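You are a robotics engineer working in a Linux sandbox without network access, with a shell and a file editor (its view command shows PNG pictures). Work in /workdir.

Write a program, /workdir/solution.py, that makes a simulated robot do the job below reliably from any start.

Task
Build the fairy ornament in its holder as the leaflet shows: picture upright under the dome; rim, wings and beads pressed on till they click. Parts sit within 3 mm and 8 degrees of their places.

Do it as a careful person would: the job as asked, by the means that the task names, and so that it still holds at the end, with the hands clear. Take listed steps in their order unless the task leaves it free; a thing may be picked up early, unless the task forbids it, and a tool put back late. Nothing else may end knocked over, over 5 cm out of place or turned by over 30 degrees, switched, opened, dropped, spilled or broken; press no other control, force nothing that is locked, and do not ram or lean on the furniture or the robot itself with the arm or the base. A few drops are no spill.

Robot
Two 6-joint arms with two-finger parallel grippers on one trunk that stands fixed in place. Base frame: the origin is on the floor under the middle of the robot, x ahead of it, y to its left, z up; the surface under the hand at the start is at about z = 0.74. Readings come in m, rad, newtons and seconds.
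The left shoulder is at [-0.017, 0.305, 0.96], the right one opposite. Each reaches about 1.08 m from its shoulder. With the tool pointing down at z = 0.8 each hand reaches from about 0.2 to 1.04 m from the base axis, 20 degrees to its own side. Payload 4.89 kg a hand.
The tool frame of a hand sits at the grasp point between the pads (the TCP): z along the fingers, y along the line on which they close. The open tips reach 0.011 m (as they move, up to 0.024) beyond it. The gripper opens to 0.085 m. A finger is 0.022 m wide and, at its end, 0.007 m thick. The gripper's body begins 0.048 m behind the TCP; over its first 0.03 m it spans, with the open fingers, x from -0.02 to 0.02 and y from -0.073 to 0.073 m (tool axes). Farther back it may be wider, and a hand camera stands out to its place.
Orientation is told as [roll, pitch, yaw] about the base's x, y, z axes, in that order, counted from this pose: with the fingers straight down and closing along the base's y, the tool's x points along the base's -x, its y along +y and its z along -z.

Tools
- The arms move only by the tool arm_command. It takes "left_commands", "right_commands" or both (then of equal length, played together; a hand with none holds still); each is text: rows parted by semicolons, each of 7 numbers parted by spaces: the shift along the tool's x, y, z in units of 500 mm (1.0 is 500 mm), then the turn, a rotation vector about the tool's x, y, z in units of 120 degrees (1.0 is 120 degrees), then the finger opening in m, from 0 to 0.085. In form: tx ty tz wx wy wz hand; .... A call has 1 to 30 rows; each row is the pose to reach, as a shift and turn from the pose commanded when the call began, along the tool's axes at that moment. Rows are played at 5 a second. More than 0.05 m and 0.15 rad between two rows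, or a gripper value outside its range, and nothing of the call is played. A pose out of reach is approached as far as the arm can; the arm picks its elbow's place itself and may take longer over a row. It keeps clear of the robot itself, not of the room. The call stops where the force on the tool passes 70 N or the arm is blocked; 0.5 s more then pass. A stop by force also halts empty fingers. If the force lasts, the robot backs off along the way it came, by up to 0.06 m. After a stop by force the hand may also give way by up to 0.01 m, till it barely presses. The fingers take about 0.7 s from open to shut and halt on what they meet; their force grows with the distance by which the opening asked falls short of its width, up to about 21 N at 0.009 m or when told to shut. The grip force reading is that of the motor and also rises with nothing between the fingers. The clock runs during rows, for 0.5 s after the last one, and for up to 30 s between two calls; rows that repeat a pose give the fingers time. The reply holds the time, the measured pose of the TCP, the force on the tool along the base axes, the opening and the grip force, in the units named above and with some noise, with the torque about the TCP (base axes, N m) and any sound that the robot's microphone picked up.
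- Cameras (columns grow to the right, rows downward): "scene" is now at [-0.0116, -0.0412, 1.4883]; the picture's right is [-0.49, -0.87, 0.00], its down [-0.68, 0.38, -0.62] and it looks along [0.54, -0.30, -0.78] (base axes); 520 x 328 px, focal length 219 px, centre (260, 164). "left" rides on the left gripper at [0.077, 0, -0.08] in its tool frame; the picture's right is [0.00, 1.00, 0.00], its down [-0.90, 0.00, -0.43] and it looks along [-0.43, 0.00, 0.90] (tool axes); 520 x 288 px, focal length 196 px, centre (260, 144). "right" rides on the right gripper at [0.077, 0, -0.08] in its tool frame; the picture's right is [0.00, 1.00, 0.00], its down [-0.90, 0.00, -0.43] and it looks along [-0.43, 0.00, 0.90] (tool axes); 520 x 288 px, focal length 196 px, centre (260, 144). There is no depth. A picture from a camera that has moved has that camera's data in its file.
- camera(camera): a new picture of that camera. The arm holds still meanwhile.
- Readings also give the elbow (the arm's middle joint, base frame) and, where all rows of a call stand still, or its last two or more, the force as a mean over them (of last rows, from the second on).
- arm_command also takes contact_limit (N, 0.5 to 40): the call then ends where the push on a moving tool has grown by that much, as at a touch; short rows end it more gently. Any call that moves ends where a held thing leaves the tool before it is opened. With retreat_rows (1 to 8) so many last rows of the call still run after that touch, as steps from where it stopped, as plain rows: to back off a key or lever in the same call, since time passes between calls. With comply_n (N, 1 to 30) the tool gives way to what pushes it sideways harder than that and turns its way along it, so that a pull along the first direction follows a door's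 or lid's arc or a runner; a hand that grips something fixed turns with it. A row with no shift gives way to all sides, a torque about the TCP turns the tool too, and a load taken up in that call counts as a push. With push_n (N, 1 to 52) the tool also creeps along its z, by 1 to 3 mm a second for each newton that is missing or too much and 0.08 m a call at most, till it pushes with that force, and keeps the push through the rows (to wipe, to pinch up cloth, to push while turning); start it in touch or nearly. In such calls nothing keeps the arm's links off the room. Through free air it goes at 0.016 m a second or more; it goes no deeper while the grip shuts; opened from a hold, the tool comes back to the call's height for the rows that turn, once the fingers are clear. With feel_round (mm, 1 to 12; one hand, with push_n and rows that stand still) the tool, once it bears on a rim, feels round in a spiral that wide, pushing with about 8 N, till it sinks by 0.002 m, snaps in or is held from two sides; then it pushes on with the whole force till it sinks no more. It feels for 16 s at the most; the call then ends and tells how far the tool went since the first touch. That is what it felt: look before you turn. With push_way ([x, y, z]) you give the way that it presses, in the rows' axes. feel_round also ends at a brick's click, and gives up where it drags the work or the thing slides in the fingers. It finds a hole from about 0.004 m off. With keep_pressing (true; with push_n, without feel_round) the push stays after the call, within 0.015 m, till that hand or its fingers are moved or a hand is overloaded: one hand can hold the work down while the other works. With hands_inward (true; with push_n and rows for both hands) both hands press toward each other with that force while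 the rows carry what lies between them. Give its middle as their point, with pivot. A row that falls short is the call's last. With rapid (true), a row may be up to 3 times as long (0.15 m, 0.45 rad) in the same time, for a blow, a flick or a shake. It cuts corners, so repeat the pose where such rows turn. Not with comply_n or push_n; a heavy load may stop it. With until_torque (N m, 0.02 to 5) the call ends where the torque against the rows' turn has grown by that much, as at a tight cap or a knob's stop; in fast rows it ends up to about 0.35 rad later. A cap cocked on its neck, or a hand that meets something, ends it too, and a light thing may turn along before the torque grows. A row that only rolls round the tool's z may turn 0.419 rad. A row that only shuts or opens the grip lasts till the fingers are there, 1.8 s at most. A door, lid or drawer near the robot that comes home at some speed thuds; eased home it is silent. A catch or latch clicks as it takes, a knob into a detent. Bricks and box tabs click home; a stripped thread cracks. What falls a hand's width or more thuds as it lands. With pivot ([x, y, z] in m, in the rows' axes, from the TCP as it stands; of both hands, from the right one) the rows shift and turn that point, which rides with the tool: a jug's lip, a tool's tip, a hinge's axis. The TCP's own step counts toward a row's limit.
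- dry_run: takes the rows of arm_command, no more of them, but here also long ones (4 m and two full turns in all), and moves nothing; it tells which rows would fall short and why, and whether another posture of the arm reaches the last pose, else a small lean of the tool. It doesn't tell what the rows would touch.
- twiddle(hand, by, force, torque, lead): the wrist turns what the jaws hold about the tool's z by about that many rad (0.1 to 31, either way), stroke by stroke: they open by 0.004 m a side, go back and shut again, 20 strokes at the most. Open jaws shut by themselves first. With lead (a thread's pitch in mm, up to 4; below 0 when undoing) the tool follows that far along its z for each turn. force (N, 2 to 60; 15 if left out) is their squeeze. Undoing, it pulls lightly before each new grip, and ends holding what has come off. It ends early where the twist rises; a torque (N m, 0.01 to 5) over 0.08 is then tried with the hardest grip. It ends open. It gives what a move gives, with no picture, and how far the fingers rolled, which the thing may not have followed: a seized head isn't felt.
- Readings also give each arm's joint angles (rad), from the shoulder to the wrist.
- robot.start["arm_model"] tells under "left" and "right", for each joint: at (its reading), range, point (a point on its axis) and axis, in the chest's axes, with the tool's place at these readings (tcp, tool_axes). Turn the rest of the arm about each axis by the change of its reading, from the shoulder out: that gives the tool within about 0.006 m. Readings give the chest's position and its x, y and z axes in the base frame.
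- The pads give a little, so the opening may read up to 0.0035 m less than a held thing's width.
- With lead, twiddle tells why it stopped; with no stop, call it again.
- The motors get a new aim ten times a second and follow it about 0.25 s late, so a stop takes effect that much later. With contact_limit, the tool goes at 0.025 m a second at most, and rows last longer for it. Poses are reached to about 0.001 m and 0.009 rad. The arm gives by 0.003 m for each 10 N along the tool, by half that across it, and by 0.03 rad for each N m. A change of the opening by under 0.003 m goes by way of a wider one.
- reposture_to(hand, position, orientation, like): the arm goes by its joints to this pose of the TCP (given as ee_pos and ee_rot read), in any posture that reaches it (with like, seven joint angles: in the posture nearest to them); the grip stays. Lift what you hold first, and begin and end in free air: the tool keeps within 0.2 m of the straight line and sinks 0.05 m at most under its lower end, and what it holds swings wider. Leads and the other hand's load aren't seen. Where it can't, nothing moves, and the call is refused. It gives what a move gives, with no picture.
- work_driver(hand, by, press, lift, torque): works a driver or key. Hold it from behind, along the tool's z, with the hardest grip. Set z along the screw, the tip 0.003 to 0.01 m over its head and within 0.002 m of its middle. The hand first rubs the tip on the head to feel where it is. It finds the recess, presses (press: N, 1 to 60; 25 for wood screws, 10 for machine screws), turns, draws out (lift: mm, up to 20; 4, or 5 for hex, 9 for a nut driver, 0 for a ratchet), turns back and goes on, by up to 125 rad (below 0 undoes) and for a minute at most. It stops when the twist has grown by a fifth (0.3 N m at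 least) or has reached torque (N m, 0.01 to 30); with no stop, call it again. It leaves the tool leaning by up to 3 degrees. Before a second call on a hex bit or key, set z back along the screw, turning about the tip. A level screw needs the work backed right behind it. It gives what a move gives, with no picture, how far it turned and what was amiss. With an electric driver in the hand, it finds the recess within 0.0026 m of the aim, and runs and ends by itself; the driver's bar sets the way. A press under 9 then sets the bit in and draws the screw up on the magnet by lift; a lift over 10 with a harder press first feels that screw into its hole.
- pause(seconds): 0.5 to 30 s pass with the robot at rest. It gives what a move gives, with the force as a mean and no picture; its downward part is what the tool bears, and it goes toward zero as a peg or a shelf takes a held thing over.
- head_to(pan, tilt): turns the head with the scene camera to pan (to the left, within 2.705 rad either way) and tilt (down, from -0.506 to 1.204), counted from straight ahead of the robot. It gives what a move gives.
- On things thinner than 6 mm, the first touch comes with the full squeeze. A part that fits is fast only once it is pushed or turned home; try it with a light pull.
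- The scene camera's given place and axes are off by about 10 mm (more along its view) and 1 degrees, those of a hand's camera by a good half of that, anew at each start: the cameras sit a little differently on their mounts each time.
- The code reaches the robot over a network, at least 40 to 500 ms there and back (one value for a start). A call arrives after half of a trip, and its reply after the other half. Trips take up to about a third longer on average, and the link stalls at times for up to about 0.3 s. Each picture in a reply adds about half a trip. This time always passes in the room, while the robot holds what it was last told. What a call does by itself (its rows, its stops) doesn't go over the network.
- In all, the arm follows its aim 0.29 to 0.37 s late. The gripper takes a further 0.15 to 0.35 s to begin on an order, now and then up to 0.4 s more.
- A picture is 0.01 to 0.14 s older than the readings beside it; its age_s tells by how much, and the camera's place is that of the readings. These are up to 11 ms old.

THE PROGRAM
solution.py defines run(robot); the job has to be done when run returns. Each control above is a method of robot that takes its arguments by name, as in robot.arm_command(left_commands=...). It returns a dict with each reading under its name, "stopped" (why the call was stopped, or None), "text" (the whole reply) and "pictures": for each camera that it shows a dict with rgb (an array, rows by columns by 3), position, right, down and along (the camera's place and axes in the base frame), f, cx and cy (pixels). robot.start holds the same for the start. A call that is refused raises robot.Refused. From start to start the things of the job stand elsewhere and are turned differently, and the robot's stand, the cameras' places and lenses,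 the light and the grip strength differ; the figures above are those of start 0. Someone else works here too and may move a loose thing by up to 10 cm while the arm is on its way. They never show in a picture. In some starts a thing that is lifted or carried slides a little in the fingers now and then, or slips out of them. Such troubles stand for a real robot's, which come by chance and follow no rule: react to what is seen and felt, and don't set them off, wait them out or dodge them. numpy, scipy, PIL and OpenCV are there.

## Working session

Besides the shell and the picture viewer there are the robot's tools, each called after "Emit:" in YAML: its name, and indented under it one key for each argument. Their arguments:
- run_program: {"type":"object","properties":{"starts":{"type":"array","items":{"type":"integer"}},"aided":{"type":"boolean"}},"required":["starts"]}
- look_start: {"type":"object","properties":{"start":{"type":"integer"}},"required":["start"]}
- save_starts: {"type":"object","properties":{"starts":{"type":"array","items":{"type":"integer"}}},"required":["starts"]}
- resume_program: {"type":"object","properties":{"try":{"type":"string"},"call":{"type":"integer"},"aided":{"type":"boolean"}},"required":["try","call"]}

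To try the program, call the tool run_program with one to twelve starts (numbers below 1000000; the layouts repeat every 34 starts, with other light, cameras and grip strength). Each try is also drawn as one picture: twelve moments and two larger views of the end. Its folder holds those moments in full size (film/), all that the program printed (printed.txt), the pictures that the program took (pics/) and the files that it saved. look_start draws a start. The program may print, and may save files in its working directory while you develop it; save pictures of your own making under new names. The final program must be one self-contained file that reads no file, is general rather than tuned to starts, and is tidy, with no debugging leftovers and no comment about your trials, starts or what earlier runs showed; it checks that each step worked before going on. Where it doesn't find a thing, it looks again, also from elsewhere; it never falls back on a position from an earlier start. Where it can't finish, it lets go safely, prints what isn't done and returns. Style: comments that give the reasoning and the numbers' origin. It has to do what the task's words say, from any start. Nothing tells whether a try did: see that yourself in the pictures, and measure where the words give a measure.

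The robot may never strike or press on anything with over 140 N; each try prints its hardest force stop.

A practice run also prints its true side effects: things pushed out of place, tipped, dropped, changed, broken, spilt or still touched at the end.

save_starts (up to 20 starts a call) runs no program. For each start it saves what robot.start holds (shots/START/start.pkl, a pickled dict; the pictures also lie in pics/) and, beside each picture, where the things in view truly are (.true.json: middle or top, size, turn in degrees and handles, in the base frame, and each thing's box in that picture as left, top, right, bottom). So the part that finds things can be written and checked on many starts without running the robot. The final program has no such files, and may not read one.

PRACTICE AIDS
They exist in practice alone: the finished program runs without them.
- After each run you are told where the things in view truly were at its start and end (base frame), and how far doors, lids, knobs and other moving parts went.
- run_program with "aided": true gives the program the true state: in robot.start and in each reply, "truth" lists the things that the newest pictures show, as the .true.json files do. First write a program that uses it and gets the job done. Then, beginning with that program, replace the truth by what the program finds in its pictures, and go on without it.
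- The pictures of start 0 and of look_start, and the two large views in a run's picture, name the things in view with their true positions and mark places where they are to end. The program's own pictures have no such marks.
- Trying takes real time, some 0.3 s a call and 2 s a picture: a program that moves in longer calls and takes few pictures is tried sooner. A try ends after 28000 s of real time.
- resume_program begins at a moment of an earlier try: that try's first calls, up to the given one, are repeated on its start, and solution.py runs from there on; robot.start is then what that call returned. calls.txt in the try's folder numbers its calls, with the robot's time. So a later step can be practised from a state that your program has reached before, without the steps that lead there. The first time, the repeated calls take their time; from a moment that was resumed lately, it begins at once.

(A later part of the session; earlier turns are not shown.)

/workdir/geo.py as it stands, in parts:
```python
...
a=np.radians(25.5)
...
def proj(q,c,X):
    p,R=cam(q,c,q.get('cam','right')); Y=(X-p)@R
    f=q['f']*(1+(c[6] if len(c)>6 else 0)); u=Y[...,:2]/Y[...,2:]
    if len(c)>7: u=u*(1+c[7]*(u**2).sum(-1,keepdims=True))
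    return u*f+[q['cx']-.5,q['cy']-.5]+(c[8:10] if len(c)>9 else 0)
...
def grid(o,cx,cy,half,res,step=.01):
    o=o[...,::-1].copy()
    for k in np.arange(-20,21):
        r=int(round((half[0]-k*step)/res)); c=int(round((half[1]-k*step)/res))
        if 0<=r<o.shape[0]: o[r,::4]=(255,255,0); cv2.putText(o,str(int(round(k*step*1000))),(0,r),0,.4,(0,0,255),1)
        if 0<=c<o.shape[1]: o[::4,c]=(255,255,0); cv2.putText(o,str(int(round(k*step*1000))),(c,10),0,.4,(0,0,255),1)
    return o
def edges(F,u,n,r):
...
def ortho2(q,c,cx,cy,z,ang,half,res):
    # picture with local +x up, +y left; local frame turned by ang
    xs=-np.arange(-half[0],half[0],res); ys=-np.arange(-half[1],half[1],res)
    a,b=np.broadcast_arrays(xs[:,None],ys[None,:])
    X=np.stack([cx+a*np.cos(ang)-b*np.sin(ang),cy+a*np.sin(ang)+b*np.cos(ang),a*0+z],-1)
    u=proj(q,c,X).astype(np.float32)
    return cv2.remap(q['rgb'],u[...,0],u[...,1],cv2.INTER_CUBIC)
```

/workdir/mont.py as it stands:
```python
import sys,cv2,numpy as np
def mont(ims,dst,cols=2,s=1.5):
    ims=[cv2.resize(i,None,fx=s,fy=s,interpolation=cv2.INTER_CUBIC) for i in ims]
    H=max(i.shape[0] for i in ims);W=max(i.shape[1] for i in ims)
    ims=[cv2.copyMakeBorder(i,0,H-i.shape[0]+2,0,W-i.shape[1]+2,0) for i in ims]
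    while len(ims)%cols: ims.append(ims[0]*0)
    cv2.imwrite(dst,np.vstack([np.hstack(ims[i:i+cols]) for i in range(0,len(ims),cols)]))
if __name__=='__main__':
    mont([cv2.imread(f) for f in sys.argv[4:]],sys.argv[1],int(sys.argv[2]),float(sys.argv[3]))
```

View /workdir/v/a.png

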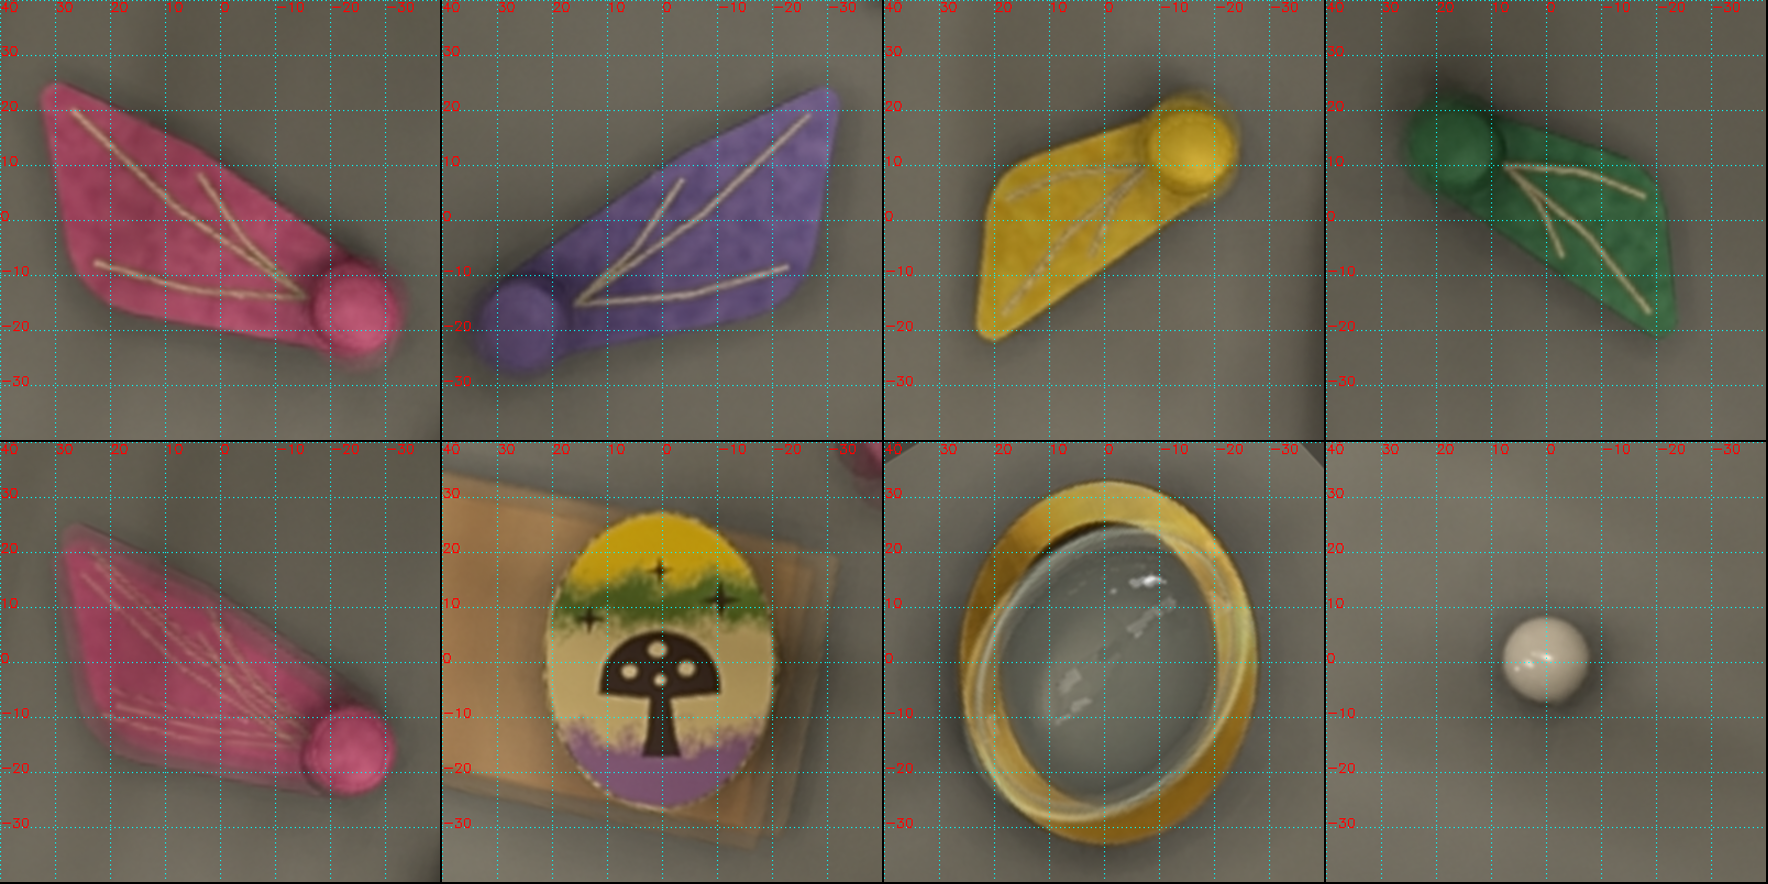

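```bash
cd /workdir; python3 - <<'E'
from geo import *
from mont import mont
L=pickle.load(open('runs/005_start0/log.pkl','rb'))
x=np.load('c1.npy');c=x[:6]
ims=[];h=(.008,.008);res=.00006
for px,py in((.0183,.0425),(.0183,-.0425),(-.0212,.0405),(-.0212,-.0405),(.048,0),(-.0475,0),(-.0693,0)):
  for z in(.7602,.765,.767):
    o=[ortho2(L[i],c,x[6]+px,x[7]+py,z,0,h,res).astype(float) for i in (0,1,2,3,4,5,6,7,8,15,16,17)]
    o=np.mean([a/np.median(a)*120 for a in o if (a.sum(2)>0).all()],0)
    o=np.clip((o-120)*2+120,0,255).astype(np.uint8)
    ims.append(grid(o,0,0,h,res,.002))
ims=[ims[3*i+j] for j in range(3) for i in range(7)]
mont(ims,'v/a.png',7,.9)
E
```

```text
(no output)
```

View /workdir/v/a.png

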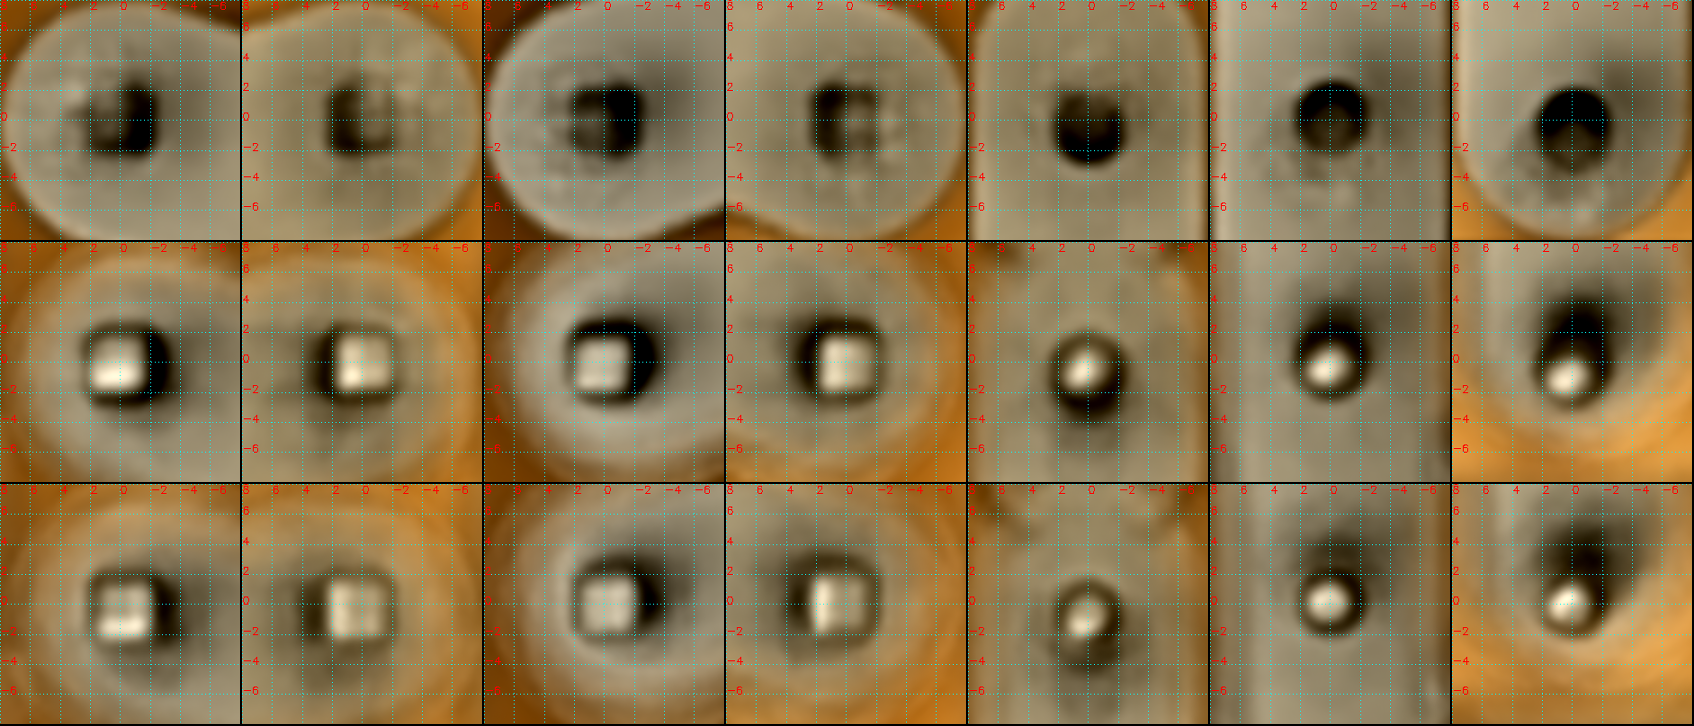

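```bash
cd /workdir; cat > lib2.py <<'E'
import numpy as np, cv2, pickle
from scipy.spatial.transform import Rotation as Rot
R0=np.diag([-1.,1.,-1.])
def rpy(r): return Rot.from_euler('xyz',r).as_matrix()@R0
def pose(yaw=0,pitch=0,roll=0): return Rot.from_euler('xyz',[roll,pitch,yaw],degrees=True).as_matrix()@R0
def tip(w): return .011+np.sqrt(.0571**2-(w/2-.0049)**2)-.043-.0008
KEYS=None
class Bot:
    def __init__(s,robot):
        s.r=robot; s.last=robot.start; s.open={h:min(.085,s.last[h+'_gripper_width']) for h in('left','right')}; s.log=[]
        s.cmd={h:s.P(h) for h in('left','right')}
    def P(s,h): return np.array(s.last[h+'_ee_pos']),rpy(s.last[h+'_ee_rot'])
    def show(s,t='',h='right'):
        o=s.last
        ex=[l for l in o['text'].split('\n') if not l.startswith(('t:','left','right_','chest','head','right joints'))]
        print(t,o['t'],(np.array(o[h+'_ee_pos'])*1000).round(1),'err',((s.P(h)[0]-s.cmd[h][0])*1000).round(1),np.degrees(o[h+'_ee_rot']).round(1),'F',o.get(h+'_mean force',o[h+'_wrist_force']),'w',o[h+'_gripper_width'],o[h+'_grip_force'],o['stopped'],ex)
    def go(s,h,p,R=None,w=None,step=.04,hold=0,**kw):
        p0,Ra=s.cmd[h]; p=np.array(p,float)
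        if R is None: R=Ra
        if w is None: w=s.open[h]
        d=Ra.T@(p-p0); v=Rot.from_matrix(Ra.T@R).as_rotvec()
        n=max(1,int(np.ceil(max(np.linalg.norm(d)/step,np.linalg.norm(v)/.14))))
        if n+hold>30:
            s.go(h,(p+p0)/2,Ra@Rot.from_rotvec(v/2).as_matrix(),w,step,**kw)
            return s.go(h,p,R,w,step,hold,**kw) if not s.last['stopped'] else s.last
        rows=[list(d*k/n/.5)+list(v*k/n/np.radians(120))+[w] for k in list(range(1,n+1))+[n]*hold]
        t='; '.join(' '.join('%.6f'%x for x in r) for r in rows)
        s.last=s.r.arm_command(**{h+'_commands':t},**kw); s.open[h]=w
        s.cmd[h]=(p,R)
        if s.last['stopped'] or 'short' in s.last['text'] or 'push_n' in kw:
            s.show('   !',h); s.cmd[h]=s.P(h)
        return s.last
    def rel(s,h,d,**kw): return s.go(h,s.cmd[h][0]+d,**kw)
    def grip(s,h,w,hold=2): return s.go(h,s.cmd[h][0],None,w,hold=hold)
    def pic(s,c,tag=''):
        o=s.r.camera(camera=c); q=dict(o['pictures'][c]); q['tag']=tag; q['truth']=o.get('truth'); q['cam']=c
        q['read']={k:v for k,v in s.last.items() if k not in('pictures','text')}
        s.log.append(q); return q
    def save(s): pickle.dump(s.log,open('log.pkl','wb'))
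E
cat lib2.py > solution.py; cat >> solution.py <<'E'
def run(robot):
    b=Bot(robot); h='right'
    try: work(b,robot,h)
    finally: b.save()
def work(b,robot,h):
    b.go('left',[.45,.15,1.05],pose())
    for w in(.085,.06,.044,.016,0):
        b.go(h,[.45,-.52,.74+tip(w)+.008],pose(),w,hold=3); b.show('above')
        b.rel(h,[0,0,-.012],step=.001,contact_limit=3); b.show('touch %.3f tip %.4f'%(w,tip(w)))
        b.rel(h,[0,0,.02]); b.pic(h,'fingers')
    H=np.array([.56,-.32])
    def pick(c,z,yaw,w0,w,name):
        p=b.cmd[h][0]; b.go(h,[p[0],p[1],.83])
        b.go(h,[c[0],c[1],.83],pose(yaw),w0)
        b.go(h,[c[0],c[1],z+tip(w)+.01],step=.02); b.go(h,[c[0],c[1],z+tip(w)],step=.004,hold=2); b.show(name+' at')
        b.grip(h,0); b.show('shut'); b.pic(h,name+' shut')
        b.go(h,[c[0],c[1],.83],step=.02); b.show('lifted')
    def under(name):
        b.go(h,[.5,-.15,1.0],pose(0))
        Rl=pose(-90,-95)
        b.go('left',[.5,-.09,.99],Rl,hold=2); b.show('left','left'); b.pic('left',name+' under')
        b.go('left',[.5,0,1.0],Rl)
    def place(c,z,yaw,w,name,wo):
        b.go(h,[c[0],c[1],.83],pose(yaw))
        b.go(h,[c[0],c[1],z+tip(w)+.018],step=.02,hold=2); b.show(name+' over'); b.pic(h,name+' over')
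        b.go(h,[c[0],c[1],z+tip(w)-.003],step=.001,contact_limit=4); b.show('touch exp %.1f'%((z+tip(w))*1000)); b.pic(h,name+' touch')
        if wo is None: return
        b.grip(h,wo); b.show('open')
        b.go(h,[c[0],c[1],.82],step=.01); b.pic(h,name+' done')
    pick([.5608,-.1197],.7592,15,.06,.042,'oval'); place(H,.7622,0,.042,'oval',.05)
    pick([.4265,-.208],.7562,-69,.06,.042,'dome'); place(H,.7682,0,.042,'dome',.05)
    pick([.4258,-.2075],.744,-33,.075,.055,'rim'); under('rim'); place(H,.765,0,.055,'rim',None)
    for k in range(8):
        b.rel(h,[0,0,-.0015],step=.0005,hold=2); b.show('press')
    b.grip(h,.066); b.show('open'); b.go(h,[H[0],H[1],.82],step=.01); b.pic(h,'rim done')
E
```

```text
(no output)
```

Emit:
run_program:
  starts: [0]
  aided: true

```text
start 0: the program ran to its end; ended at 158 s after 78 calls; force stops 0; side effects: none; picture: runs/006_start0/film.png
truly, at the start (base frame, m): dusted clay oval middle [0.561, -0.12, 0.761], turned -75.0 degrees; glass dome middle [0.427, -0.208, 0.761], turned -159.0 degrees; brass rim middle [0.426, -0.207, 0.747], turned 57.0 degrees; purple wing middle [0.608, -0.44, 0.746], turned 84.0 degrees; pink wing middle [0.646, -0.167, 0.746], turned -166.0 degrees; green wing middle [0.617, -0.568, 0.746], turned 174.0 degrees; yellow wing middle [0.692, -0.371, 0.746], turned -178.0 degrees; pearl bead middle [0.454, -0.293, 0.747], turned -161.0 degrees; pearl bead middle [0.547, -0.447, 0.747], turned -153.0 degrees; pearl bead middle [0.398, -0.384, 0.747], turned -72.0 degrees; ornament back middle [0.559, -0.32, 0.764], turned -90.0 degrees; drying rest middle [0.559, -0.083, 0.749], turned -87.0 degrees; picket fence middle [0.56, 0.045, 0.757], turned -94.0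 degrees; signpost middle [0.634, 0.066, 0.765], turned -100.0 degrees; picket fence middle [0.5, 0.045, 0.757], turned -85.0 degrees; window wall middle [0.572, 0.145, 0.771], turned -84.0 degrees
truly, at the end (base frame, m): dusted clay oval middle [0.561, -0.32, 0.764], turned -90.0 degrees; glass dome middle [0.561, -0.32, 0.773], turned -91.0 degrees; brass rim middle [0.56, -0.32, 0.768], turned 90.0 degrees; purple wing middle [0.608, -0.44, 0.746], turned 84.0 degrees; pink wing middle [0.646, -0.167, 0.746], turned -166.0 degrees; green wing middle [0.617, -0.568, 0.746], turned 174.0 degrees; yellow wing middle [0.692, -0.371, 0.746], turned -178.0 degrees; pearl bead middle [0.454, -0.293, 0.747], turned -161.0 degrees; pearl bead middle [0.547, -0.447, 0.747], turned -153.0 degrees; ornament back middle [0.559, -0.32, 0.764], turned -90.0 degrees; drying rest middle [0.559, -0.083, 0.749], turned -87.0 degrees; picket fence middle [0.5, 0.045, 0.757], turned -85.0 degrees; picket fence middle [0.56, 0.045, 0.757], turned -94.0 degrees; window wall middle [0.502, 0.145, 0.771], turned -93.0 degrees; window wall middle [0.572, 0.145, 0.771], turned -84.0 degrees; leaflet middle [0.851, -0.365, 0.873], turned -90.0 degrees
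 []
rim at 108.5 [ 425.4 -207.   765.3] err [-0.4  0.5  1.7] [  0.1   0.2 -32.5] F [0.34, 0.02, -0.01] w 0.0755 0.0 None []
shut 111.4 [ 425.3 -207.   765.3] err [-0.5  0.5  1.7] [  0.    0.2 -32.5] F [-0.11, -0.17, 0.13] w 0.055 21.0 None []
lifted 114.1 [ 425.1 -206.9  831.5] err [-0.7  0.6  1.5] [  0.1   0.2 -32.5] F [-0.1, 0.2, -0.9] w 0.055 20.4 None []
left 121.1 [498.1 -91.2 988.8] err [-1.9 -1.2 -1.2] [-179.7  -85.2   89.9] F [-0.66, -0.53, 0.51] w 0.0853 0.1 None []
rim over 128.2 [ 559.1 -319.7  803.6] err [-0.9  0.3  1. ] [0.2 0.  0.2] F [0.36, 0.13, -0.93] w 0.055 20.5 None []
   ! 134.1 [ 559.7 -319.9  786.3] err [-0.3  0.1  4.7] [0.1 0.  0.2] F [-0.6, 0.0, 0.0] w 0.055 20.6 stopped in row 20 (right hand): the force on the tool changed by as much as was asked; the commanded pose now lies on the row's line, as far along as the tool got ['heard: snap', "stopped in row 20 (right hand): the force on the tool changed by as much as was asked; the commanded pose now lies on the row's line, as far along as the tool got"]
touch exp 784.6 134.1 [ 559.7 -319.9  786.3] err [0. 0. 0.] [0.1 0.  0.2] F [-0.6, 0.0, 0.0] w 0.055 20.6 stopped in row 20 (right hand): the force on the tool changed by as much as was asked; the commanded pose now lies on the row's line, as far along as the tool got ['heard: snap', "stopped in row 20 (right hand): the force on the tool changed by as much as was asked; the commanded pose now lies on the row's line, as far along as the tool got"]
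press 136.9 [ 559.7 -319.9  786.3] err [0.  0.  1.5] [0.1 0.  0.2] F [-0.3, 0.06, -0.09] w 0.055 20.9 None []
press 139.1 [ 559.7 -319.9  786.2] err [0.  0.  2.9] [0.1 0.  0.2] F [-0.98, -0.21, 5.05] w 0.055 21.1 None []
press 141.2 [ 559.8 -319.9  785.9] err [0.1 0.  4.1] [0.2 0.  0.2] F [-2.11, -0.19, 9.2] w 0.055 21.0 None []
press 143.5 [ 560.1 -319.9  785. ] err [0.4 0.  4.7] [0.2 0.  0.2] F [-2.22, -0.6, 9.55] w 0.055 21.1 None []
press 145.7 [ 560.8 -320.   783.1] err [ 1.1 -0.1  4.3] [0.2 0.1 0.2] F [-2.91, 1.19, 8.81] w 0.055 21.1 None []
press 147.9 [ 560.9 -320.   782.1] err [ 1.2 -0.1  4.8] [0.2 0.  0.2] F [-1.51, -0.01, 9.54] w 0.055 20.8 None []
press 150.1 [ 561.1 -319.8  781.1] err [1.4 0.1 5.3] [ 0.  -0.2  0.2] F [-1.04, -1.44, 12.03] w 0.055 21.1 None []
press 152.2 [ 561.1 -319.8  781.1] err [1.4 0.1 6.8] [ 0.  -0.2  0.2] F [-1.32, -0.92, 14.62] w 0.055 20.2 None []
open 154.8 [ 561.  -319.8  781.1] err [1.3 0.1 6.8] [ 0.  -0.2  0.2] F [0.06, 0.1, 0.22] w 0.066 0.0 None []
```

```bash
cd /workdir; d=$(ls -d runs/* | tail -1); echo $d; cut -c1-400 $d/printed.txt
```

```text
runs/006_start0
above 5.6 [ 451.7 -520.9  758.5] err [ 1.7 -0.9  0.3] [0. 0. 0.] F [0.36, -0.45, -0.53] w 0.0849 0.1 None []
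   ! 9.0 [ 450.  -519.9  750.8] err [0.  0.1 4.6] [0. 0. 0.] F [-0.2, -0.2, 0.6] w 0.0849 0.0 stopped in row 12 (right hand): the force on the tool changed by as much as was asked; the commanded pose now lies on the row's line, as far along as the tool got ["stopped in row 12 (right hand): the force on the tool changed by as much as was asked; the commanded pose now lies on the row's line, as far 
touch 0.085 tip 0.0102 9.0 [ 450.  -519.9  750.8] err [0. 0. 0.] [0. 0. 0.] F [-0.2, -0.2, 0.6] w 0.0849 0.0 stopped in row 12 (right hand): the force on the tool changed by as much as was asked; the commanded pose now lies on the row's line, as far along as the tool got ["stopped in row 12 (right hand): the force on the tool changed by as much as was asked; the commanded pose now lies on the row'
above 13.1 [ 450.4 -520.1  766.4] err [ 0.4 -0.1 -0.1] [0. 0. 0.] F [0.06, -0.04, 0.29] w 0.0604 0.0 None []
   ! 16.2 [ 450.6 -519.7  758.8] err [0.6 0.3 4.3] [0. 0. 0.] F [-0.3, -0.2, 0.9] w 0.0604 0.1 stopped in row 11 (right hand): the force on the tool changed by as much as was asked; the commanded pose now lies on the row's line, as far along as the tool got ["stopped in row 11 (right hand): the force on the tool changed by as much as was asked; the commanded pose now lies on the row's line, as far
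touch 0.060 tip 0.0185 16.2 [ 450.6 -519.7  758.8] err [0. 0. 0.] [0. 0. 0.] F [-0.3, -0.2, 0.9] w 0.0604 0.1 stopped in row 11 (right hand): the force on the tool changed by as much as was asked; the commanded pose now lies on the row's line, as far along as the tool got ["stopped in row 11 (right hand): the force on the tool changed by as much as was asked; the commanded pose now lies on the row
above 20.3 [ 450.2 -519.2  769.9] err [0.2 0.8 0.2] [0. 0. 0.] F [0.11, 0.04, -0.14] w 0.0444 0.1 None []
   ! 23.6 [ 449.5 -520.4  762. ] err [-0.5 -0.4  4.3] [0. 0. 0.] F [0.9, -0.3, 1.7] w 0.0444 0.0 stopped in row 11 (right hand): the force on the tool changed by as much as was asked; the commanded pose now lies on the row's line, as far along as the tool got ["stopped in row 11 (right hand): the force on the tool changed by as much as was asked; the commanded pose now lies on the row's line, as f
touch 0.044 tip 0.0217 23.6 [ 449.5 -520.4  762. ] err [0. 0. 0.] [0. 0. 0.] F [0.9, -0.3, 1.7] w 0.0444 0.0 stopped in row 11 (right hand): the force on the tool changed by as much as was asked; the commanded pose now lies on the row's line, as far along as the tool got ["stopped in row 11 (right hand): the force on the tool changed by as much as was asked; the commanded pose now lies on the row'
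above 27.7 [ 449.  -519.8  770.9] err [-1.   0.2 -1.3] [0. 0. 0.] F [0.37, -0.27, 0.12] w 0.0163 0.1 None []
   ! 30.8 [ 450.  -519.6  764.4] err [0.  0.4 4.2] [0. 0. 0.] F [0.7, 0.5, -0.2] w 0.0163 0.1 stopped in row 11 (right hand): the force on the tool changed by as much as was asked; the commanded pose now lies on the row's line, as far along as the tool got ["stopped in row 11 (right hand): the force on the tool changed by as much as was asked; the commanded pose now lies on the row's line, as far 
touch 0.016 tip 0.0242 30.8 [ 450.  -519.6  764.4] err [0. 0. 0.] [0. 0. 0.] F [0.7, 0.5, -0.2] w 0.0163 0.1 stopped in row 11 (right hand): the force on the tool changed by as much as was asked; the commanded pose now lies on the row's line, as far along as the tool got ["stopped in row 11 (right hand): the force on the tool changed by as much as was asked; the commanded pose now lies on the row'
above 34.9 [ 449.2 -519.1  771.9] err [-0.8  0.9 -0.2] [0. 0. 0.] F [-0.28, 0.19, -0.2] w 0.0 15.4 None []
   ! 38.2 [ 449.6 -520.3  764. ] err [-0.4 -0.3  3.9] [0. 0. 0.] F [0.3, 0.4, 0.7] w 0.0 15.2 stopped in row 11 (right hand): the force on the tool changed by as much as was asked; the commanded pose now lies on the row's line, as far along as the tool got ["stopped in row 11 (right hand): the force on the tool changed by as much as was asked; the commanded pose now lies on the row's line, as far 
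touch 0.000 tip 0.0241 38.2 [ 449.6 -520.3  764. ] err [0. 0. 0.] [0. 0. 0.] F [0.3, 0.4, 0.7] w 0.0 15.2 stopped in row 11 (right hand): the force on the tool changed by as much as was asked; the commanded pose now lies on the row's line, as far along as the tool got ["stopped in row 11 (right hand): the force on the tool changed by as much as was asked; the commanded pose now lies on the row's l
oval at 49.4 [ 561.8 -119.7  781.8] err [1.  0.  0.6] [ 0.  -0.2 15. ] F [0.09, 0.01, 0.04] w 0.0599 0.0 None []
shut 51.8 [ 561.8 -119.7  781.9] err [1.  0.  0.7] [ 0.  -0.1 15. ] F [0.11, -0.16, 0.07] w 0.0419 20.8 None []
lifted 54.3 [ 562.3 -120.9  830.7] err [ 1.5 -1.2  0.7] [ 0.  -0.1 15. ] F [-0.4, -1.1, 0.3] w 0.0419 21.2 None []
oval over 58.8 [ 561.5 -320.6  800.6] err [ 1.5 -0.6 -1.6] [0.2 0.1 0.2] F [0.19, 0.41, -0.27] w 0.0419 20.7 None []
   ! 65.1 [ 560.6 -320.5  784.6] err [ 0.6 -0.5  3.4] [0.2 0.1 0.2] F [-0.4, 0.1, 0.4] w 0.0419 20.8 stopped in row 22 (right hand): the force on the tool changed by as much as was asked; the commanded pose now lies on the row's line, as far along as the tool got ["stopped in row 22 (right hand): the force on the tool changed by as much as was asked; the commanded pose now lies on the row's line, 
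touch exp 784.2 65.1 [ 560.6 -320.5  784.6] err [0. 0. 0.] [0.2 0.1 0.2] F [-0.4, 0.1, 0.4] w 0.0419 20.8 stopped in row 22 (right hand): the force on the tool changed by as much as was asked; the commanded pose now lies on the row's line, as far along as the tool got ["stopped in row 22 (right hand): the force on the tool changed by as much as was asked; the commanded pose now lies on the row's l
open 68.0 [ 561.1 -320.8  784.9] err [ 0.5 -0.3  0.3] [0.2 0.1 0.2] F [0.06, 0.09, -0.21] w 0.0498 0.2 None []
dome at 78.8 [ 427.  -206.2  777.7] err [ 0.5  1.8 -0.5] [ -0.1  -0.3 -69. ] F [-0.07, 0.31, 0.08] w 0.0607 0.1 None []
shut 82.0 [ 427.  -206.2  777.9] err [ 0.5  1.8 -0.3] [ -0.1  -0.3 -69. ] F [-0.12, -0.01, -0.01] w 0.0421 20.7 None []
lifted 84.5 [ 426.4 -207.6  828.5] err [-0.1  0.4 -1.5] [ -0.1  -0.3 -69. ] F [0.9, -0.3, -0.5] w 0.0421 21.4 None []
dome over 89.4 [ 559.7 -321.1  808.2] err [-0.3 -1.1  0. ] [-0.4 -0.2 -0.5] F [-0.04, -0.32, -0.56] w 0.0421 21.1 None []
   ! 95.5 [ 559.8 -319.9  790.3] err [-0.2  0.1  3.1] [-0.4 -0.2 -0.5] F [0.8, -0.4, 1.0] w 0.0421 20.1 stopped in row 22 (right hand): the force on the tool changed by as much as was asked; the commanded pose now lies on the row's line, as far along as the tool got ["stopped in row 22 (right hand): the force on the tool changed by as much as was asked; the commanded pose now lies on the row's lin
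touch exp 790.2 95.5 [ 559.8 -319.9  790.3] err [0. 0. 0.] [-0.4 -0.2 -0.5] F [0.8, -0.4, 1.0] w 0.0421 20.1 stopped in row 22 (right hand): the force on the tool changed by as much as was asked; the commanded pose now lies on the row's line, as far along as the tool got ["stopped in row 22 (right hand): the force on the tool changed by as much as was asked; the commanded pose now lies on the row'
open 98.4 [ 559.7 -319.9  790.3] err [-0.1  0.   0. ] [-0.4 -0.2  0. ] F [-0.05, 0.05, 0.16] w 0.0495 0.1 None []
rim at 108.5 [ 425.4 -207.   765.3] err [-0.4  0.5  1.7] [  0.1   0.2 -32.5] F [0.34, 0.02, -0.01] w 0.0755 0.0 None []
shut 111.4 [ 425.3 -207.   765.3] err [-0.5  0.5  1.7] [  0.    0.2 -32.5] F [-0.11, -0.17, 0.13] w 0.055 21.0 None []
lifted 114.1 [ 425.1 -206.9  831.5] err [-0.7  0.6  1.5] [  0.1   0.2 -32.5] F [-0.1, 0.2, -0.9] w 0.055 20.4 None []
left 121.1 [498.1 -91.2 988.8] err [-1.9 -1.2 -1.2] [-179.7  -85.2   89.9] F [-0.66, -0.53, 0.51] w 0.0853 0.1 None []
rim over 128.2 [ 559.1 -319.7  803.6] err [-0.9  0.3  1. ] [0.2 0.  0.2] F [0.36, 0.13, -0.93] w 0.055 20.5 None []
   ! 134.1 [ 559.7 -319.9  786.3] err [-0.3  0.1  4.7] [0.1 0.  0.2] F [-0.6, 0.0, 0.0] w 0.055 20.6 stopped in row 20 (right hand): the force on the tool changed by as much as was asked; the commanded pose now lies on the row's line, as far along as the tool got ['heard: snap', "stopped in row 20 (right hand): the force on the tool changed by as much as was asked; the commanded pose now lies on t
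touch exp 784.6 134.1 [ 559.7 -319.9  786.3] err [0. 0. 0.] [0.1 0.  0.2] F [-0.6, 0.0, 0.0] w 0.055 20.6 stopped in row 20 (right hand): the force on the tool changed by as much as was asked; the commanded pose now lies on the row's line, as far along as the tool got ['heard: snap', "stopped in row 20 (right hand): the force on the tool changed by as much as was asked; the commanded pose now lies
press 136.9 [ 559.7 -319.9  786.3] err [0.  0.  1.5] [0.1 0.  0.2] F [-0.3, 0.06, -0.09] w 0.055 20.9 None []
press 139.1 [ 559.7 -319.9  786.2] err [0.  0.  2.9] [0.1 0.  0.2] F [-0.98, -0.21, 5.05] w 0.055 21.1 None []
press 141.2 [ 559.8 -319.9  785.9] err [0.1 0.  4.1] [0.2 0.  0.2] F [-2.11, -0.19, 9.2] w 0.055 21.0 None []
press 143.5 [ 560.1 -319.9  785. ] err [0.4 0.  4.7] [0.2 0.  0.2] F [-2.22, -0.6, 9.55] w 0.055 21.1 None []
press 145.7 [ 560.8 -320.   783.1] err [ 1.1 -0.1  4.3] [0.2 0.1 0.2] F [-2.91, 1.19, 8.81] w 0.055 21.1 None []
press 147.9 [ 560.9 -320.   782.1] err [ 1.2 -0.1  4.8] [0.2 0.  0.2] F [-1.51, -0.01, 9.54] w 0.055 20.8 None []
press 150.1 [ 561.1 -319.8  781.1] err [1.4 0.1 5.3] [ 0.  -0.2  0.2] F [-1.04, -1.44, 12.03] w 0.055 21.1 None []
press 152.2 [ 561.1 -319.8  781.1] err [1.4 0.1 6.8] [ 0.  -0.2  0.2] F [-1.32, -0.92, 14.62] w 0.055 20.2 None []
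open 154.8 [ 561.  -319.8  781.1] err [1.3 0.1 6.8] [ 0.  -0.2  0.2] F [0.06, 0.1, 0.22] w 0.066 0.0 None []
```

```bash
cd /workdir; python3 - <<'E'
from geo import *
from mont import mont
L=pickle.load(open('runs/006_start0/log.pkl','rb'))
print([(i,q['tag']) for i,q in enumerate(L)])
mont([q['rgb'][::-1,::-1,::-1][10:190,140:380] for q in L[3:]],'v/a.png',5,1.5)
E
```

```text
[(0, 'fingers'), (1, 'fingers'), (2, 'fingers'), (3, 'fingers'), (4, 'fingers'), (5, 'oval shut'), (6, 'oval over'), (7, 'oval touch'), (8, 'oval done'), (9, 'dome shut'), (10, 'dome over'), (11, 'dome touch'), (12, 'dome done'), (13, 'rim shut'), (14, 'rim under'), (15, 'rim over'), (16, 'rim touch'), (17, 'rim done')]
```

View /workdir/v/a.png

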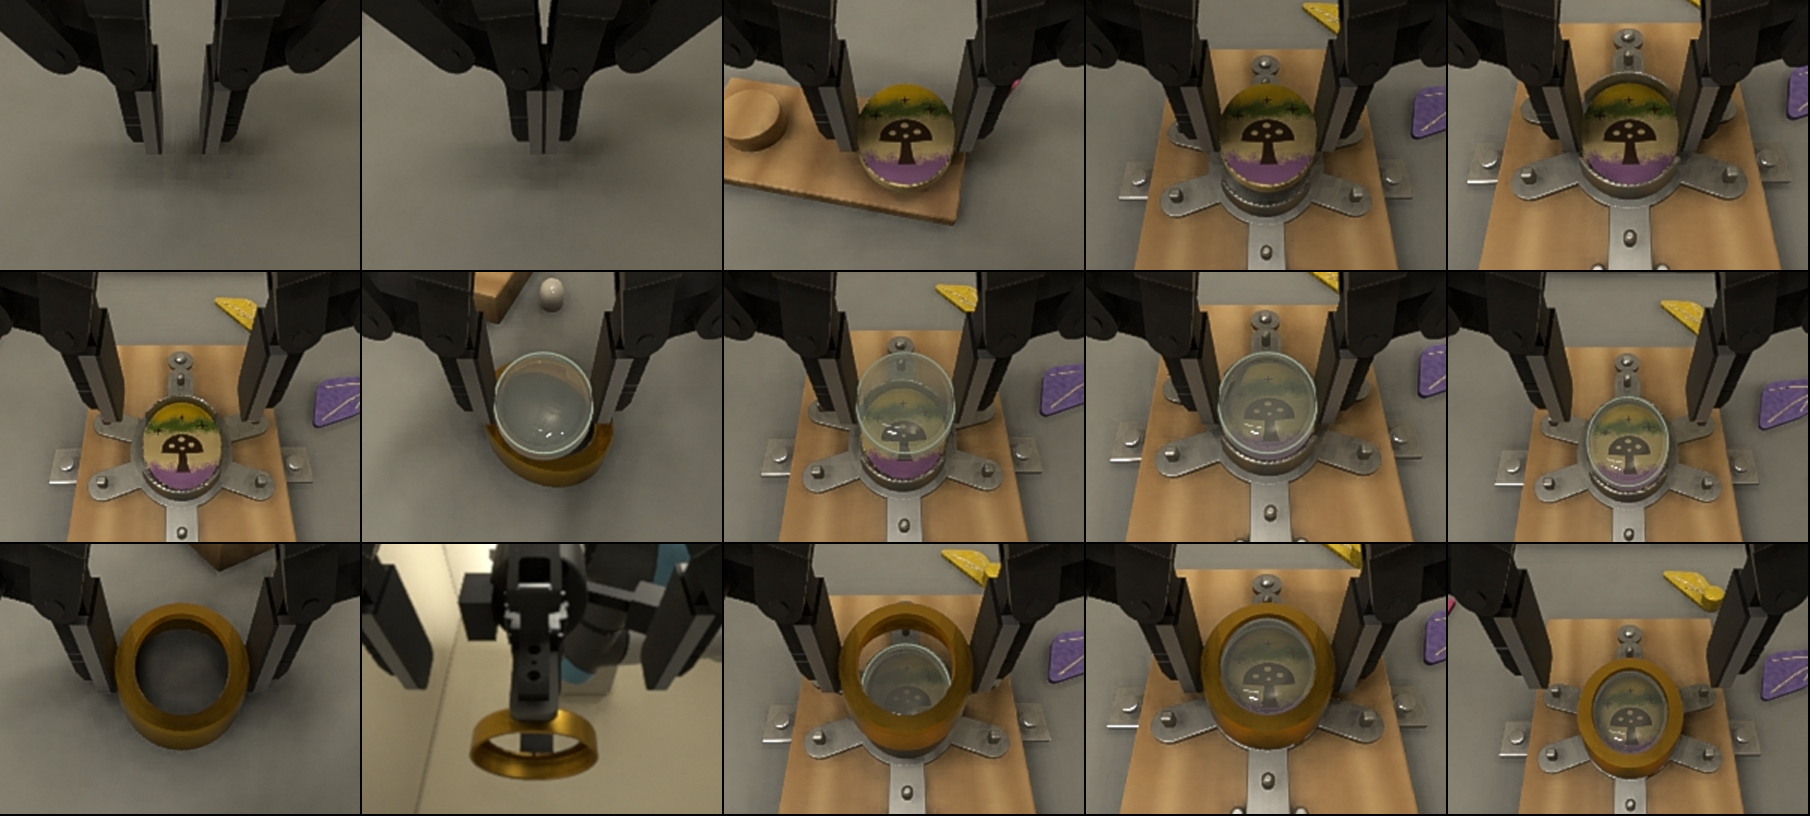

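```bash
cd /workdir; cat > fitshape.py <<'E'
from geo import *
from mont import mont
np.set_printoptions(suppress=True,linewidth=170)
L=pickle.load(open('runs/005_start0/log.pkl','rb'))
x=np.load('c1.npy');c=x[:6]; ZT=.739
T={t['name']:t for q in L for t in q['truth']}
def rp(V,R):
    # rounded polygon: corner centres V, radii R
    t=np.linspace(0,2*np.pi,48,endpoint=False);N=np.c_[np.cos(t),np.sin(t)]
    return np.vstack([v+r*N for v,r in zip(V,R)])
def prism(P,z0,z1): return np.vstack([np.c_[P,P[:,0]*0+z] for z in(z0,z1)])
def wing(g,s):
    V=g[:10].reshape(5,2)*[1,s]
    return [prism(rp(V,g[10:15]),0,g[15]),np.vstack([prism(rp([[0,0]],[g[16]]),0,g[17]-.001),prism(rp([[0,0]],[g[16]-.001]),0,g[17])])]
def wb(q):
    im=q['rgb'].astype(np.float32); return im/np.array([1.04,1.02,.89],np.float32)
def sil(q,solids):
    U=[proj(q,c,S).astype(np.float32) for S in solids]; H=[cv2.convexHull(u,returnPoints=False)[:,0] for u in U]
    out=[]
    for k,(u,h) in enumerate(zip(U,H)):
        a,b=h,np.roll(h,-1); l=np.linalg.norm(u[b]-u[a],axis=1); cum=np.r_[0,np.cumsum(l)]
        s=np.arange(0,cum[-1],1.5); i=np.searchsorted(cum,s,'right')-1; f=(s-cum[i])/l[i]
        t=(u[b]-u[a])[i]/l[i][:,None]; n=np.c_[t[:,1],-t[:,0]]; p=u[a[i]]*(1-f[:,None])+u[b[i]]*f[:,None]
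        for j in range(len(p)):
            if all(cv2.pointPolygonTest(U[m][H[m]],tuple(map(float,p[j])),True)<-.7 for m in range(len(U)) if m!=k): out.append((k,a[i[j]],b[i[j]],f[j],*p[j],*n[j]))
    return np.array(out)
def place(S,p): 
    R=Rot.from_euler('z',p[2]).as_matrix(); return [s@R.T+[p[0],p[1],ZT] for s in S]
for names,g,boss in ((('pink wing','purple wing'),[0,0, .027,.027, .038,.053, .009,.042, -.002,.01, .0075,.002,.003,.009,.004,.0025,.0083,.012],(-.0161,-.0234)),
                     (('yellow wing','green wing'),[0,0, -.002,.015, -.011,.027, -.032,.035,-.02,.018,  .0075,.004,.009,.003,.002,.0025,.0083,.012],(.013,-.0152))):
    g=np.array(g); P=[]
    for n,s in zip(names,(1,-1)):
        a=np.radians(T[n]['yaw']+90); b=Rot.from_euler('z',a).apply([boss[0],boss[1]*s,0]); P+=[T[n]['centre'][0]+b[0]+.0005,T[n]['centre'][1]+b[1]+.0007,a]
    v=np.r_[g,P]; v0=v.copy()
    Q=[(k,q) for k,n in enumerate(names) for q in L if q['tag']==n]
    for r in(5,4,3,2,2,1.5,1.5):
        obs=[]
        for k,q in Q:
            S=place(wing(v[:18],1-2*k),v[18+3*k:21+3*k]); o=sil(q,S)
            im=wb(q); u=proj(q,c,S[0].mean(0)).astype(int); col=np.median(im[u[1]-4:u[1]+4,u[0]-4:u[0]+4].reshape(-1,3),0); col-=col.mean(); col/=np.linalg.norm(col)
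            d,s=edges(im@col,o[:,4:6],o[:,6:8],r); o[:,4:6]+=d[:,None]*o[:,6:8]; obs.append(o[s>4])
        def f(v):
            out=[]
            for (k,q),o in zip(Q,obs):
                S=place(wing(v[:18],1-2*k),v[18+3*k:21+3*k]); off=np.array([0,len(S[0])])[o[:,0].astype(int)]; S=np.vstack(S)
                X=S[o[:,1].astype(int)+off]*(1-o[:,3:4])+S[o[:,2].astype(int)+off]*o[:,3:4]
                out.append(((proj(q,c,X)-o[:,4:6])*o[:,6:8]).sum(1))
            return np.r_[np.concatenate(out),(v-v0)[:18]*100,(v[[20,23]]-v0[[20,23]])*2000]
        o=least_squares(f,v,loss='cauchy',f_scale=r/5,x_scale=1e-3,max_nfev=10);v=o.x
    print(names,(v*1000).round(1),np.degrees(v[[20,23]]),np.median(abs(o.fun)))
    ims=[]
    for k,q in Q:
        S=place(wing(v[:18],1-2*k),v[18+3*k:21+3*k]); o=sil(q,S); im=cv2.resize(q['rgb'][...,::-1],None,fx=3,fy=3,interpolation=cv2.INTER_CUBIC)
        for p in o[:,4:6]: im[int(p[1]*3+1.5),int(p[0]*3+1.5)]=255
        m=(o[:,4:6].mean(0)*3).astype(int); ims.append(cv2.copyMakeBorder(im,180,180,180,180,0)[m[1]:m[1]+360,m[0]:m[0]+360])
    mont(ims,'v/%s.png'%names[0][0],4,1)
    np.save('wing_%s.npy'%names[0][0],v)
E
python3 fitshape.py; python3 mont.py v/a.png 1 1 v/p.png v/y.png
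```

```text
('pink wing', 'purple wing') [   -0.1    -0.1    28.     30.1    38.     53.5    15.1    36.2    -2.     10.      8.      2.      3.1    16.2     4.      2.3     8.     11.2   619.3  -156.4 -1326.4
   623.2  -465.1  3043.5] [-75.99983701 174.37979828] 0.09020798209423853
('yellow wing', 'green wing') [    0.      0.     -2.     15.    -12.4    24.6   -30.5    35.7   -20.5    18.9     8.      4.     12.3     3.      1.9     3.      7.8    12.1   677.5  -383.2 -1526.8
   631.3  -581.3  4607.7] [-87.47874898 264.00013686] 0.11446469065897763
```

View /workdir/v/y.png

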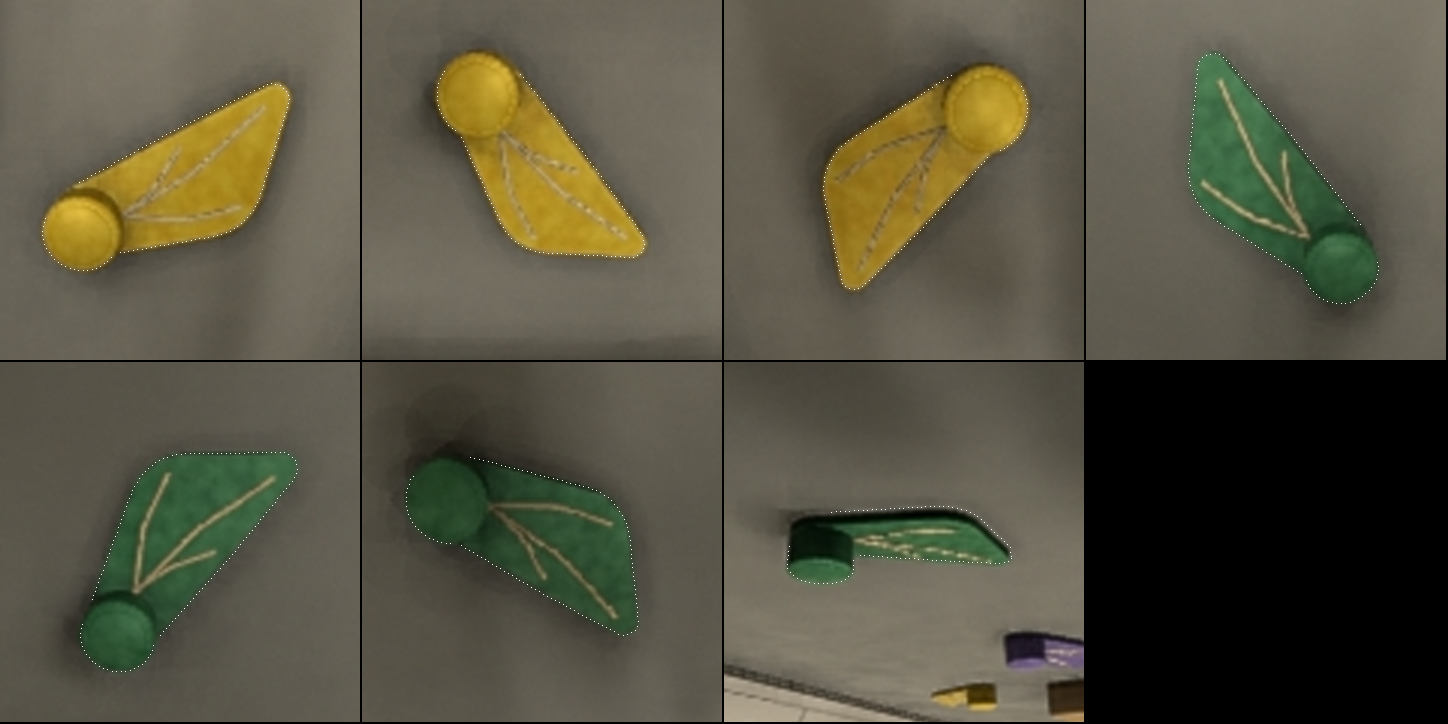

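```bash
cd /workdir; python3 - <<'E'
s=open('lib2.py').read()
s=s.replace("o['stopped'],ex)","(o['stopped'] or '')[:0],[e[:230] if 'changed by as' not in e else 'TOUCH' for e in ex])").replace("-.043-.0008","-.043-.0005").replace("            s.show('   !',h); s.cmd","            if 'short' in s.last['text']: s.show('   !',h)\n            s.cmd")
open('lib2.py','w').write(s)
E
cat lib2.py > solution.py; cat >> solution.py <<'E'
def run(robot):
    b=Bot(robot); h='right'
    try: work(b,robot,h)
    finally: b.save()
def work(b,robot,h):
    H=np.array([.56,-.32])
    def pick(c,z,yaw,w0,w,name):
        p=b.cmd[h][0]; b.go(h,[p[0],p[1],.83])
        b.go(h,[c[0],c[1],.83],pose(yaw),w0)
        b.go(h,[c[0],c[1],z+tip(w)+.01],step=.02); b.go(h,[c[0],c[1],z+tip(w)],step=.004,hold=2)
        b.grip(h,0); b.show(name+' shut'); b.pic(h,name+' shut')
        p,R=b.P(h); off=R.T@(np.r_[c,.74]-p); off[1]=0; print('off',off)
        b.go(h,[c[0],c[1],.83],step=.02)
        return off
    def under(name):
        b.go(h,[.5,-.15,1.0],pose(0))
        Rl=pose(-90,-115)
        b.go('left',[.5,-.12,.93],Rl,hold=2); b.pic('left',name+' under')
        b.go('left',[.5,0,.95],Rl)
    def place(c,off,yaw,name,err):
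        R=pose(yaw); t=np.r_[H+c+err,.761]-R@off
        b.go(h,[t[0],t[1],.83],R)
        b.go(h,t+[0,0,.012],step=.02,hold=2)
        for k in range(3):
            e=t+[0,0,.009]-b.P(h)[0]
            if k and np.linalg.norm(e[:2])<.0004: break
            b.rel(h,e,hold=1); print('   servo',((b.P(h)[0]-t)*1000).round(1))
        b.pic(h,name+' over')
        b.rel(h,[0,0,-.014],step=.001,contact_limit=4); b.show('touch'); print('   at',((b.P(h)[0]-t)*1000).round(1)); b.pic(h,name+' touch')
        if 'snap' not in b.last['text']:
            if b.P(h)[0][2]-t[2]>.003:
                b.go(h,b.cmd[h][0],hold=2,push_n=8,feel_round=3); b.show('feel'); print('   at',((b.P(h)[0]-t)*1000).round(1))
            for k in range(4):
                if 'snap' in b.last['text']: break
                b.rel(h,[0,0,-.0015],step=.0005,hold=2); b.show('press'); print('   at',((b.P(h)[0]-t)*1000).round(1))
        b.grip(h,.022); b.show('open')
        p=b.cmd[h][0]; b.go(h,[p[0],p[1],.81],step=.01); b.pic(h,name+' done')
    o=pick([.6188,-.1571],.744,-136,.03,.016,'pink'); under('pink'); place([.0182,.0425],o,-60,'pink',np.array([0,0]))
    o=pick([.6227,-.4658],.744,-95.6,.03,.016,'purple'); place([.0182,-.0425],o,90,'purple',np.array([.0015,0]))
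    o=pick([.677,-.3839],.744,2.5,.03,.016,'yellow'); place([-.0212,.0404],o,90,'yellow',np.array([0,.001]))
    o=pick([.6308,-.582],.744,-6,.03,.016,'green'); place([-.0212,-.0404],o,90,'green',np.array([0,.0025]))
    o=pick([.454,-.293],.7445,90,.03,.016,'bead'); under('bead'); place([.0474,0],o,0,'bead',np.array([0,0]))
    o=pick([.547,-.447],.7445,90,.03,.016,'bead'); place([-.0474,0],o,0,'bead',np.array([0,.001]))
    o=pick([.398,-.384],.7445,0,.03,.016,'bead'); place([-.0694,0],o,0,'bead',np.array([0.002,0]))
E
```

```text
(no output)
```

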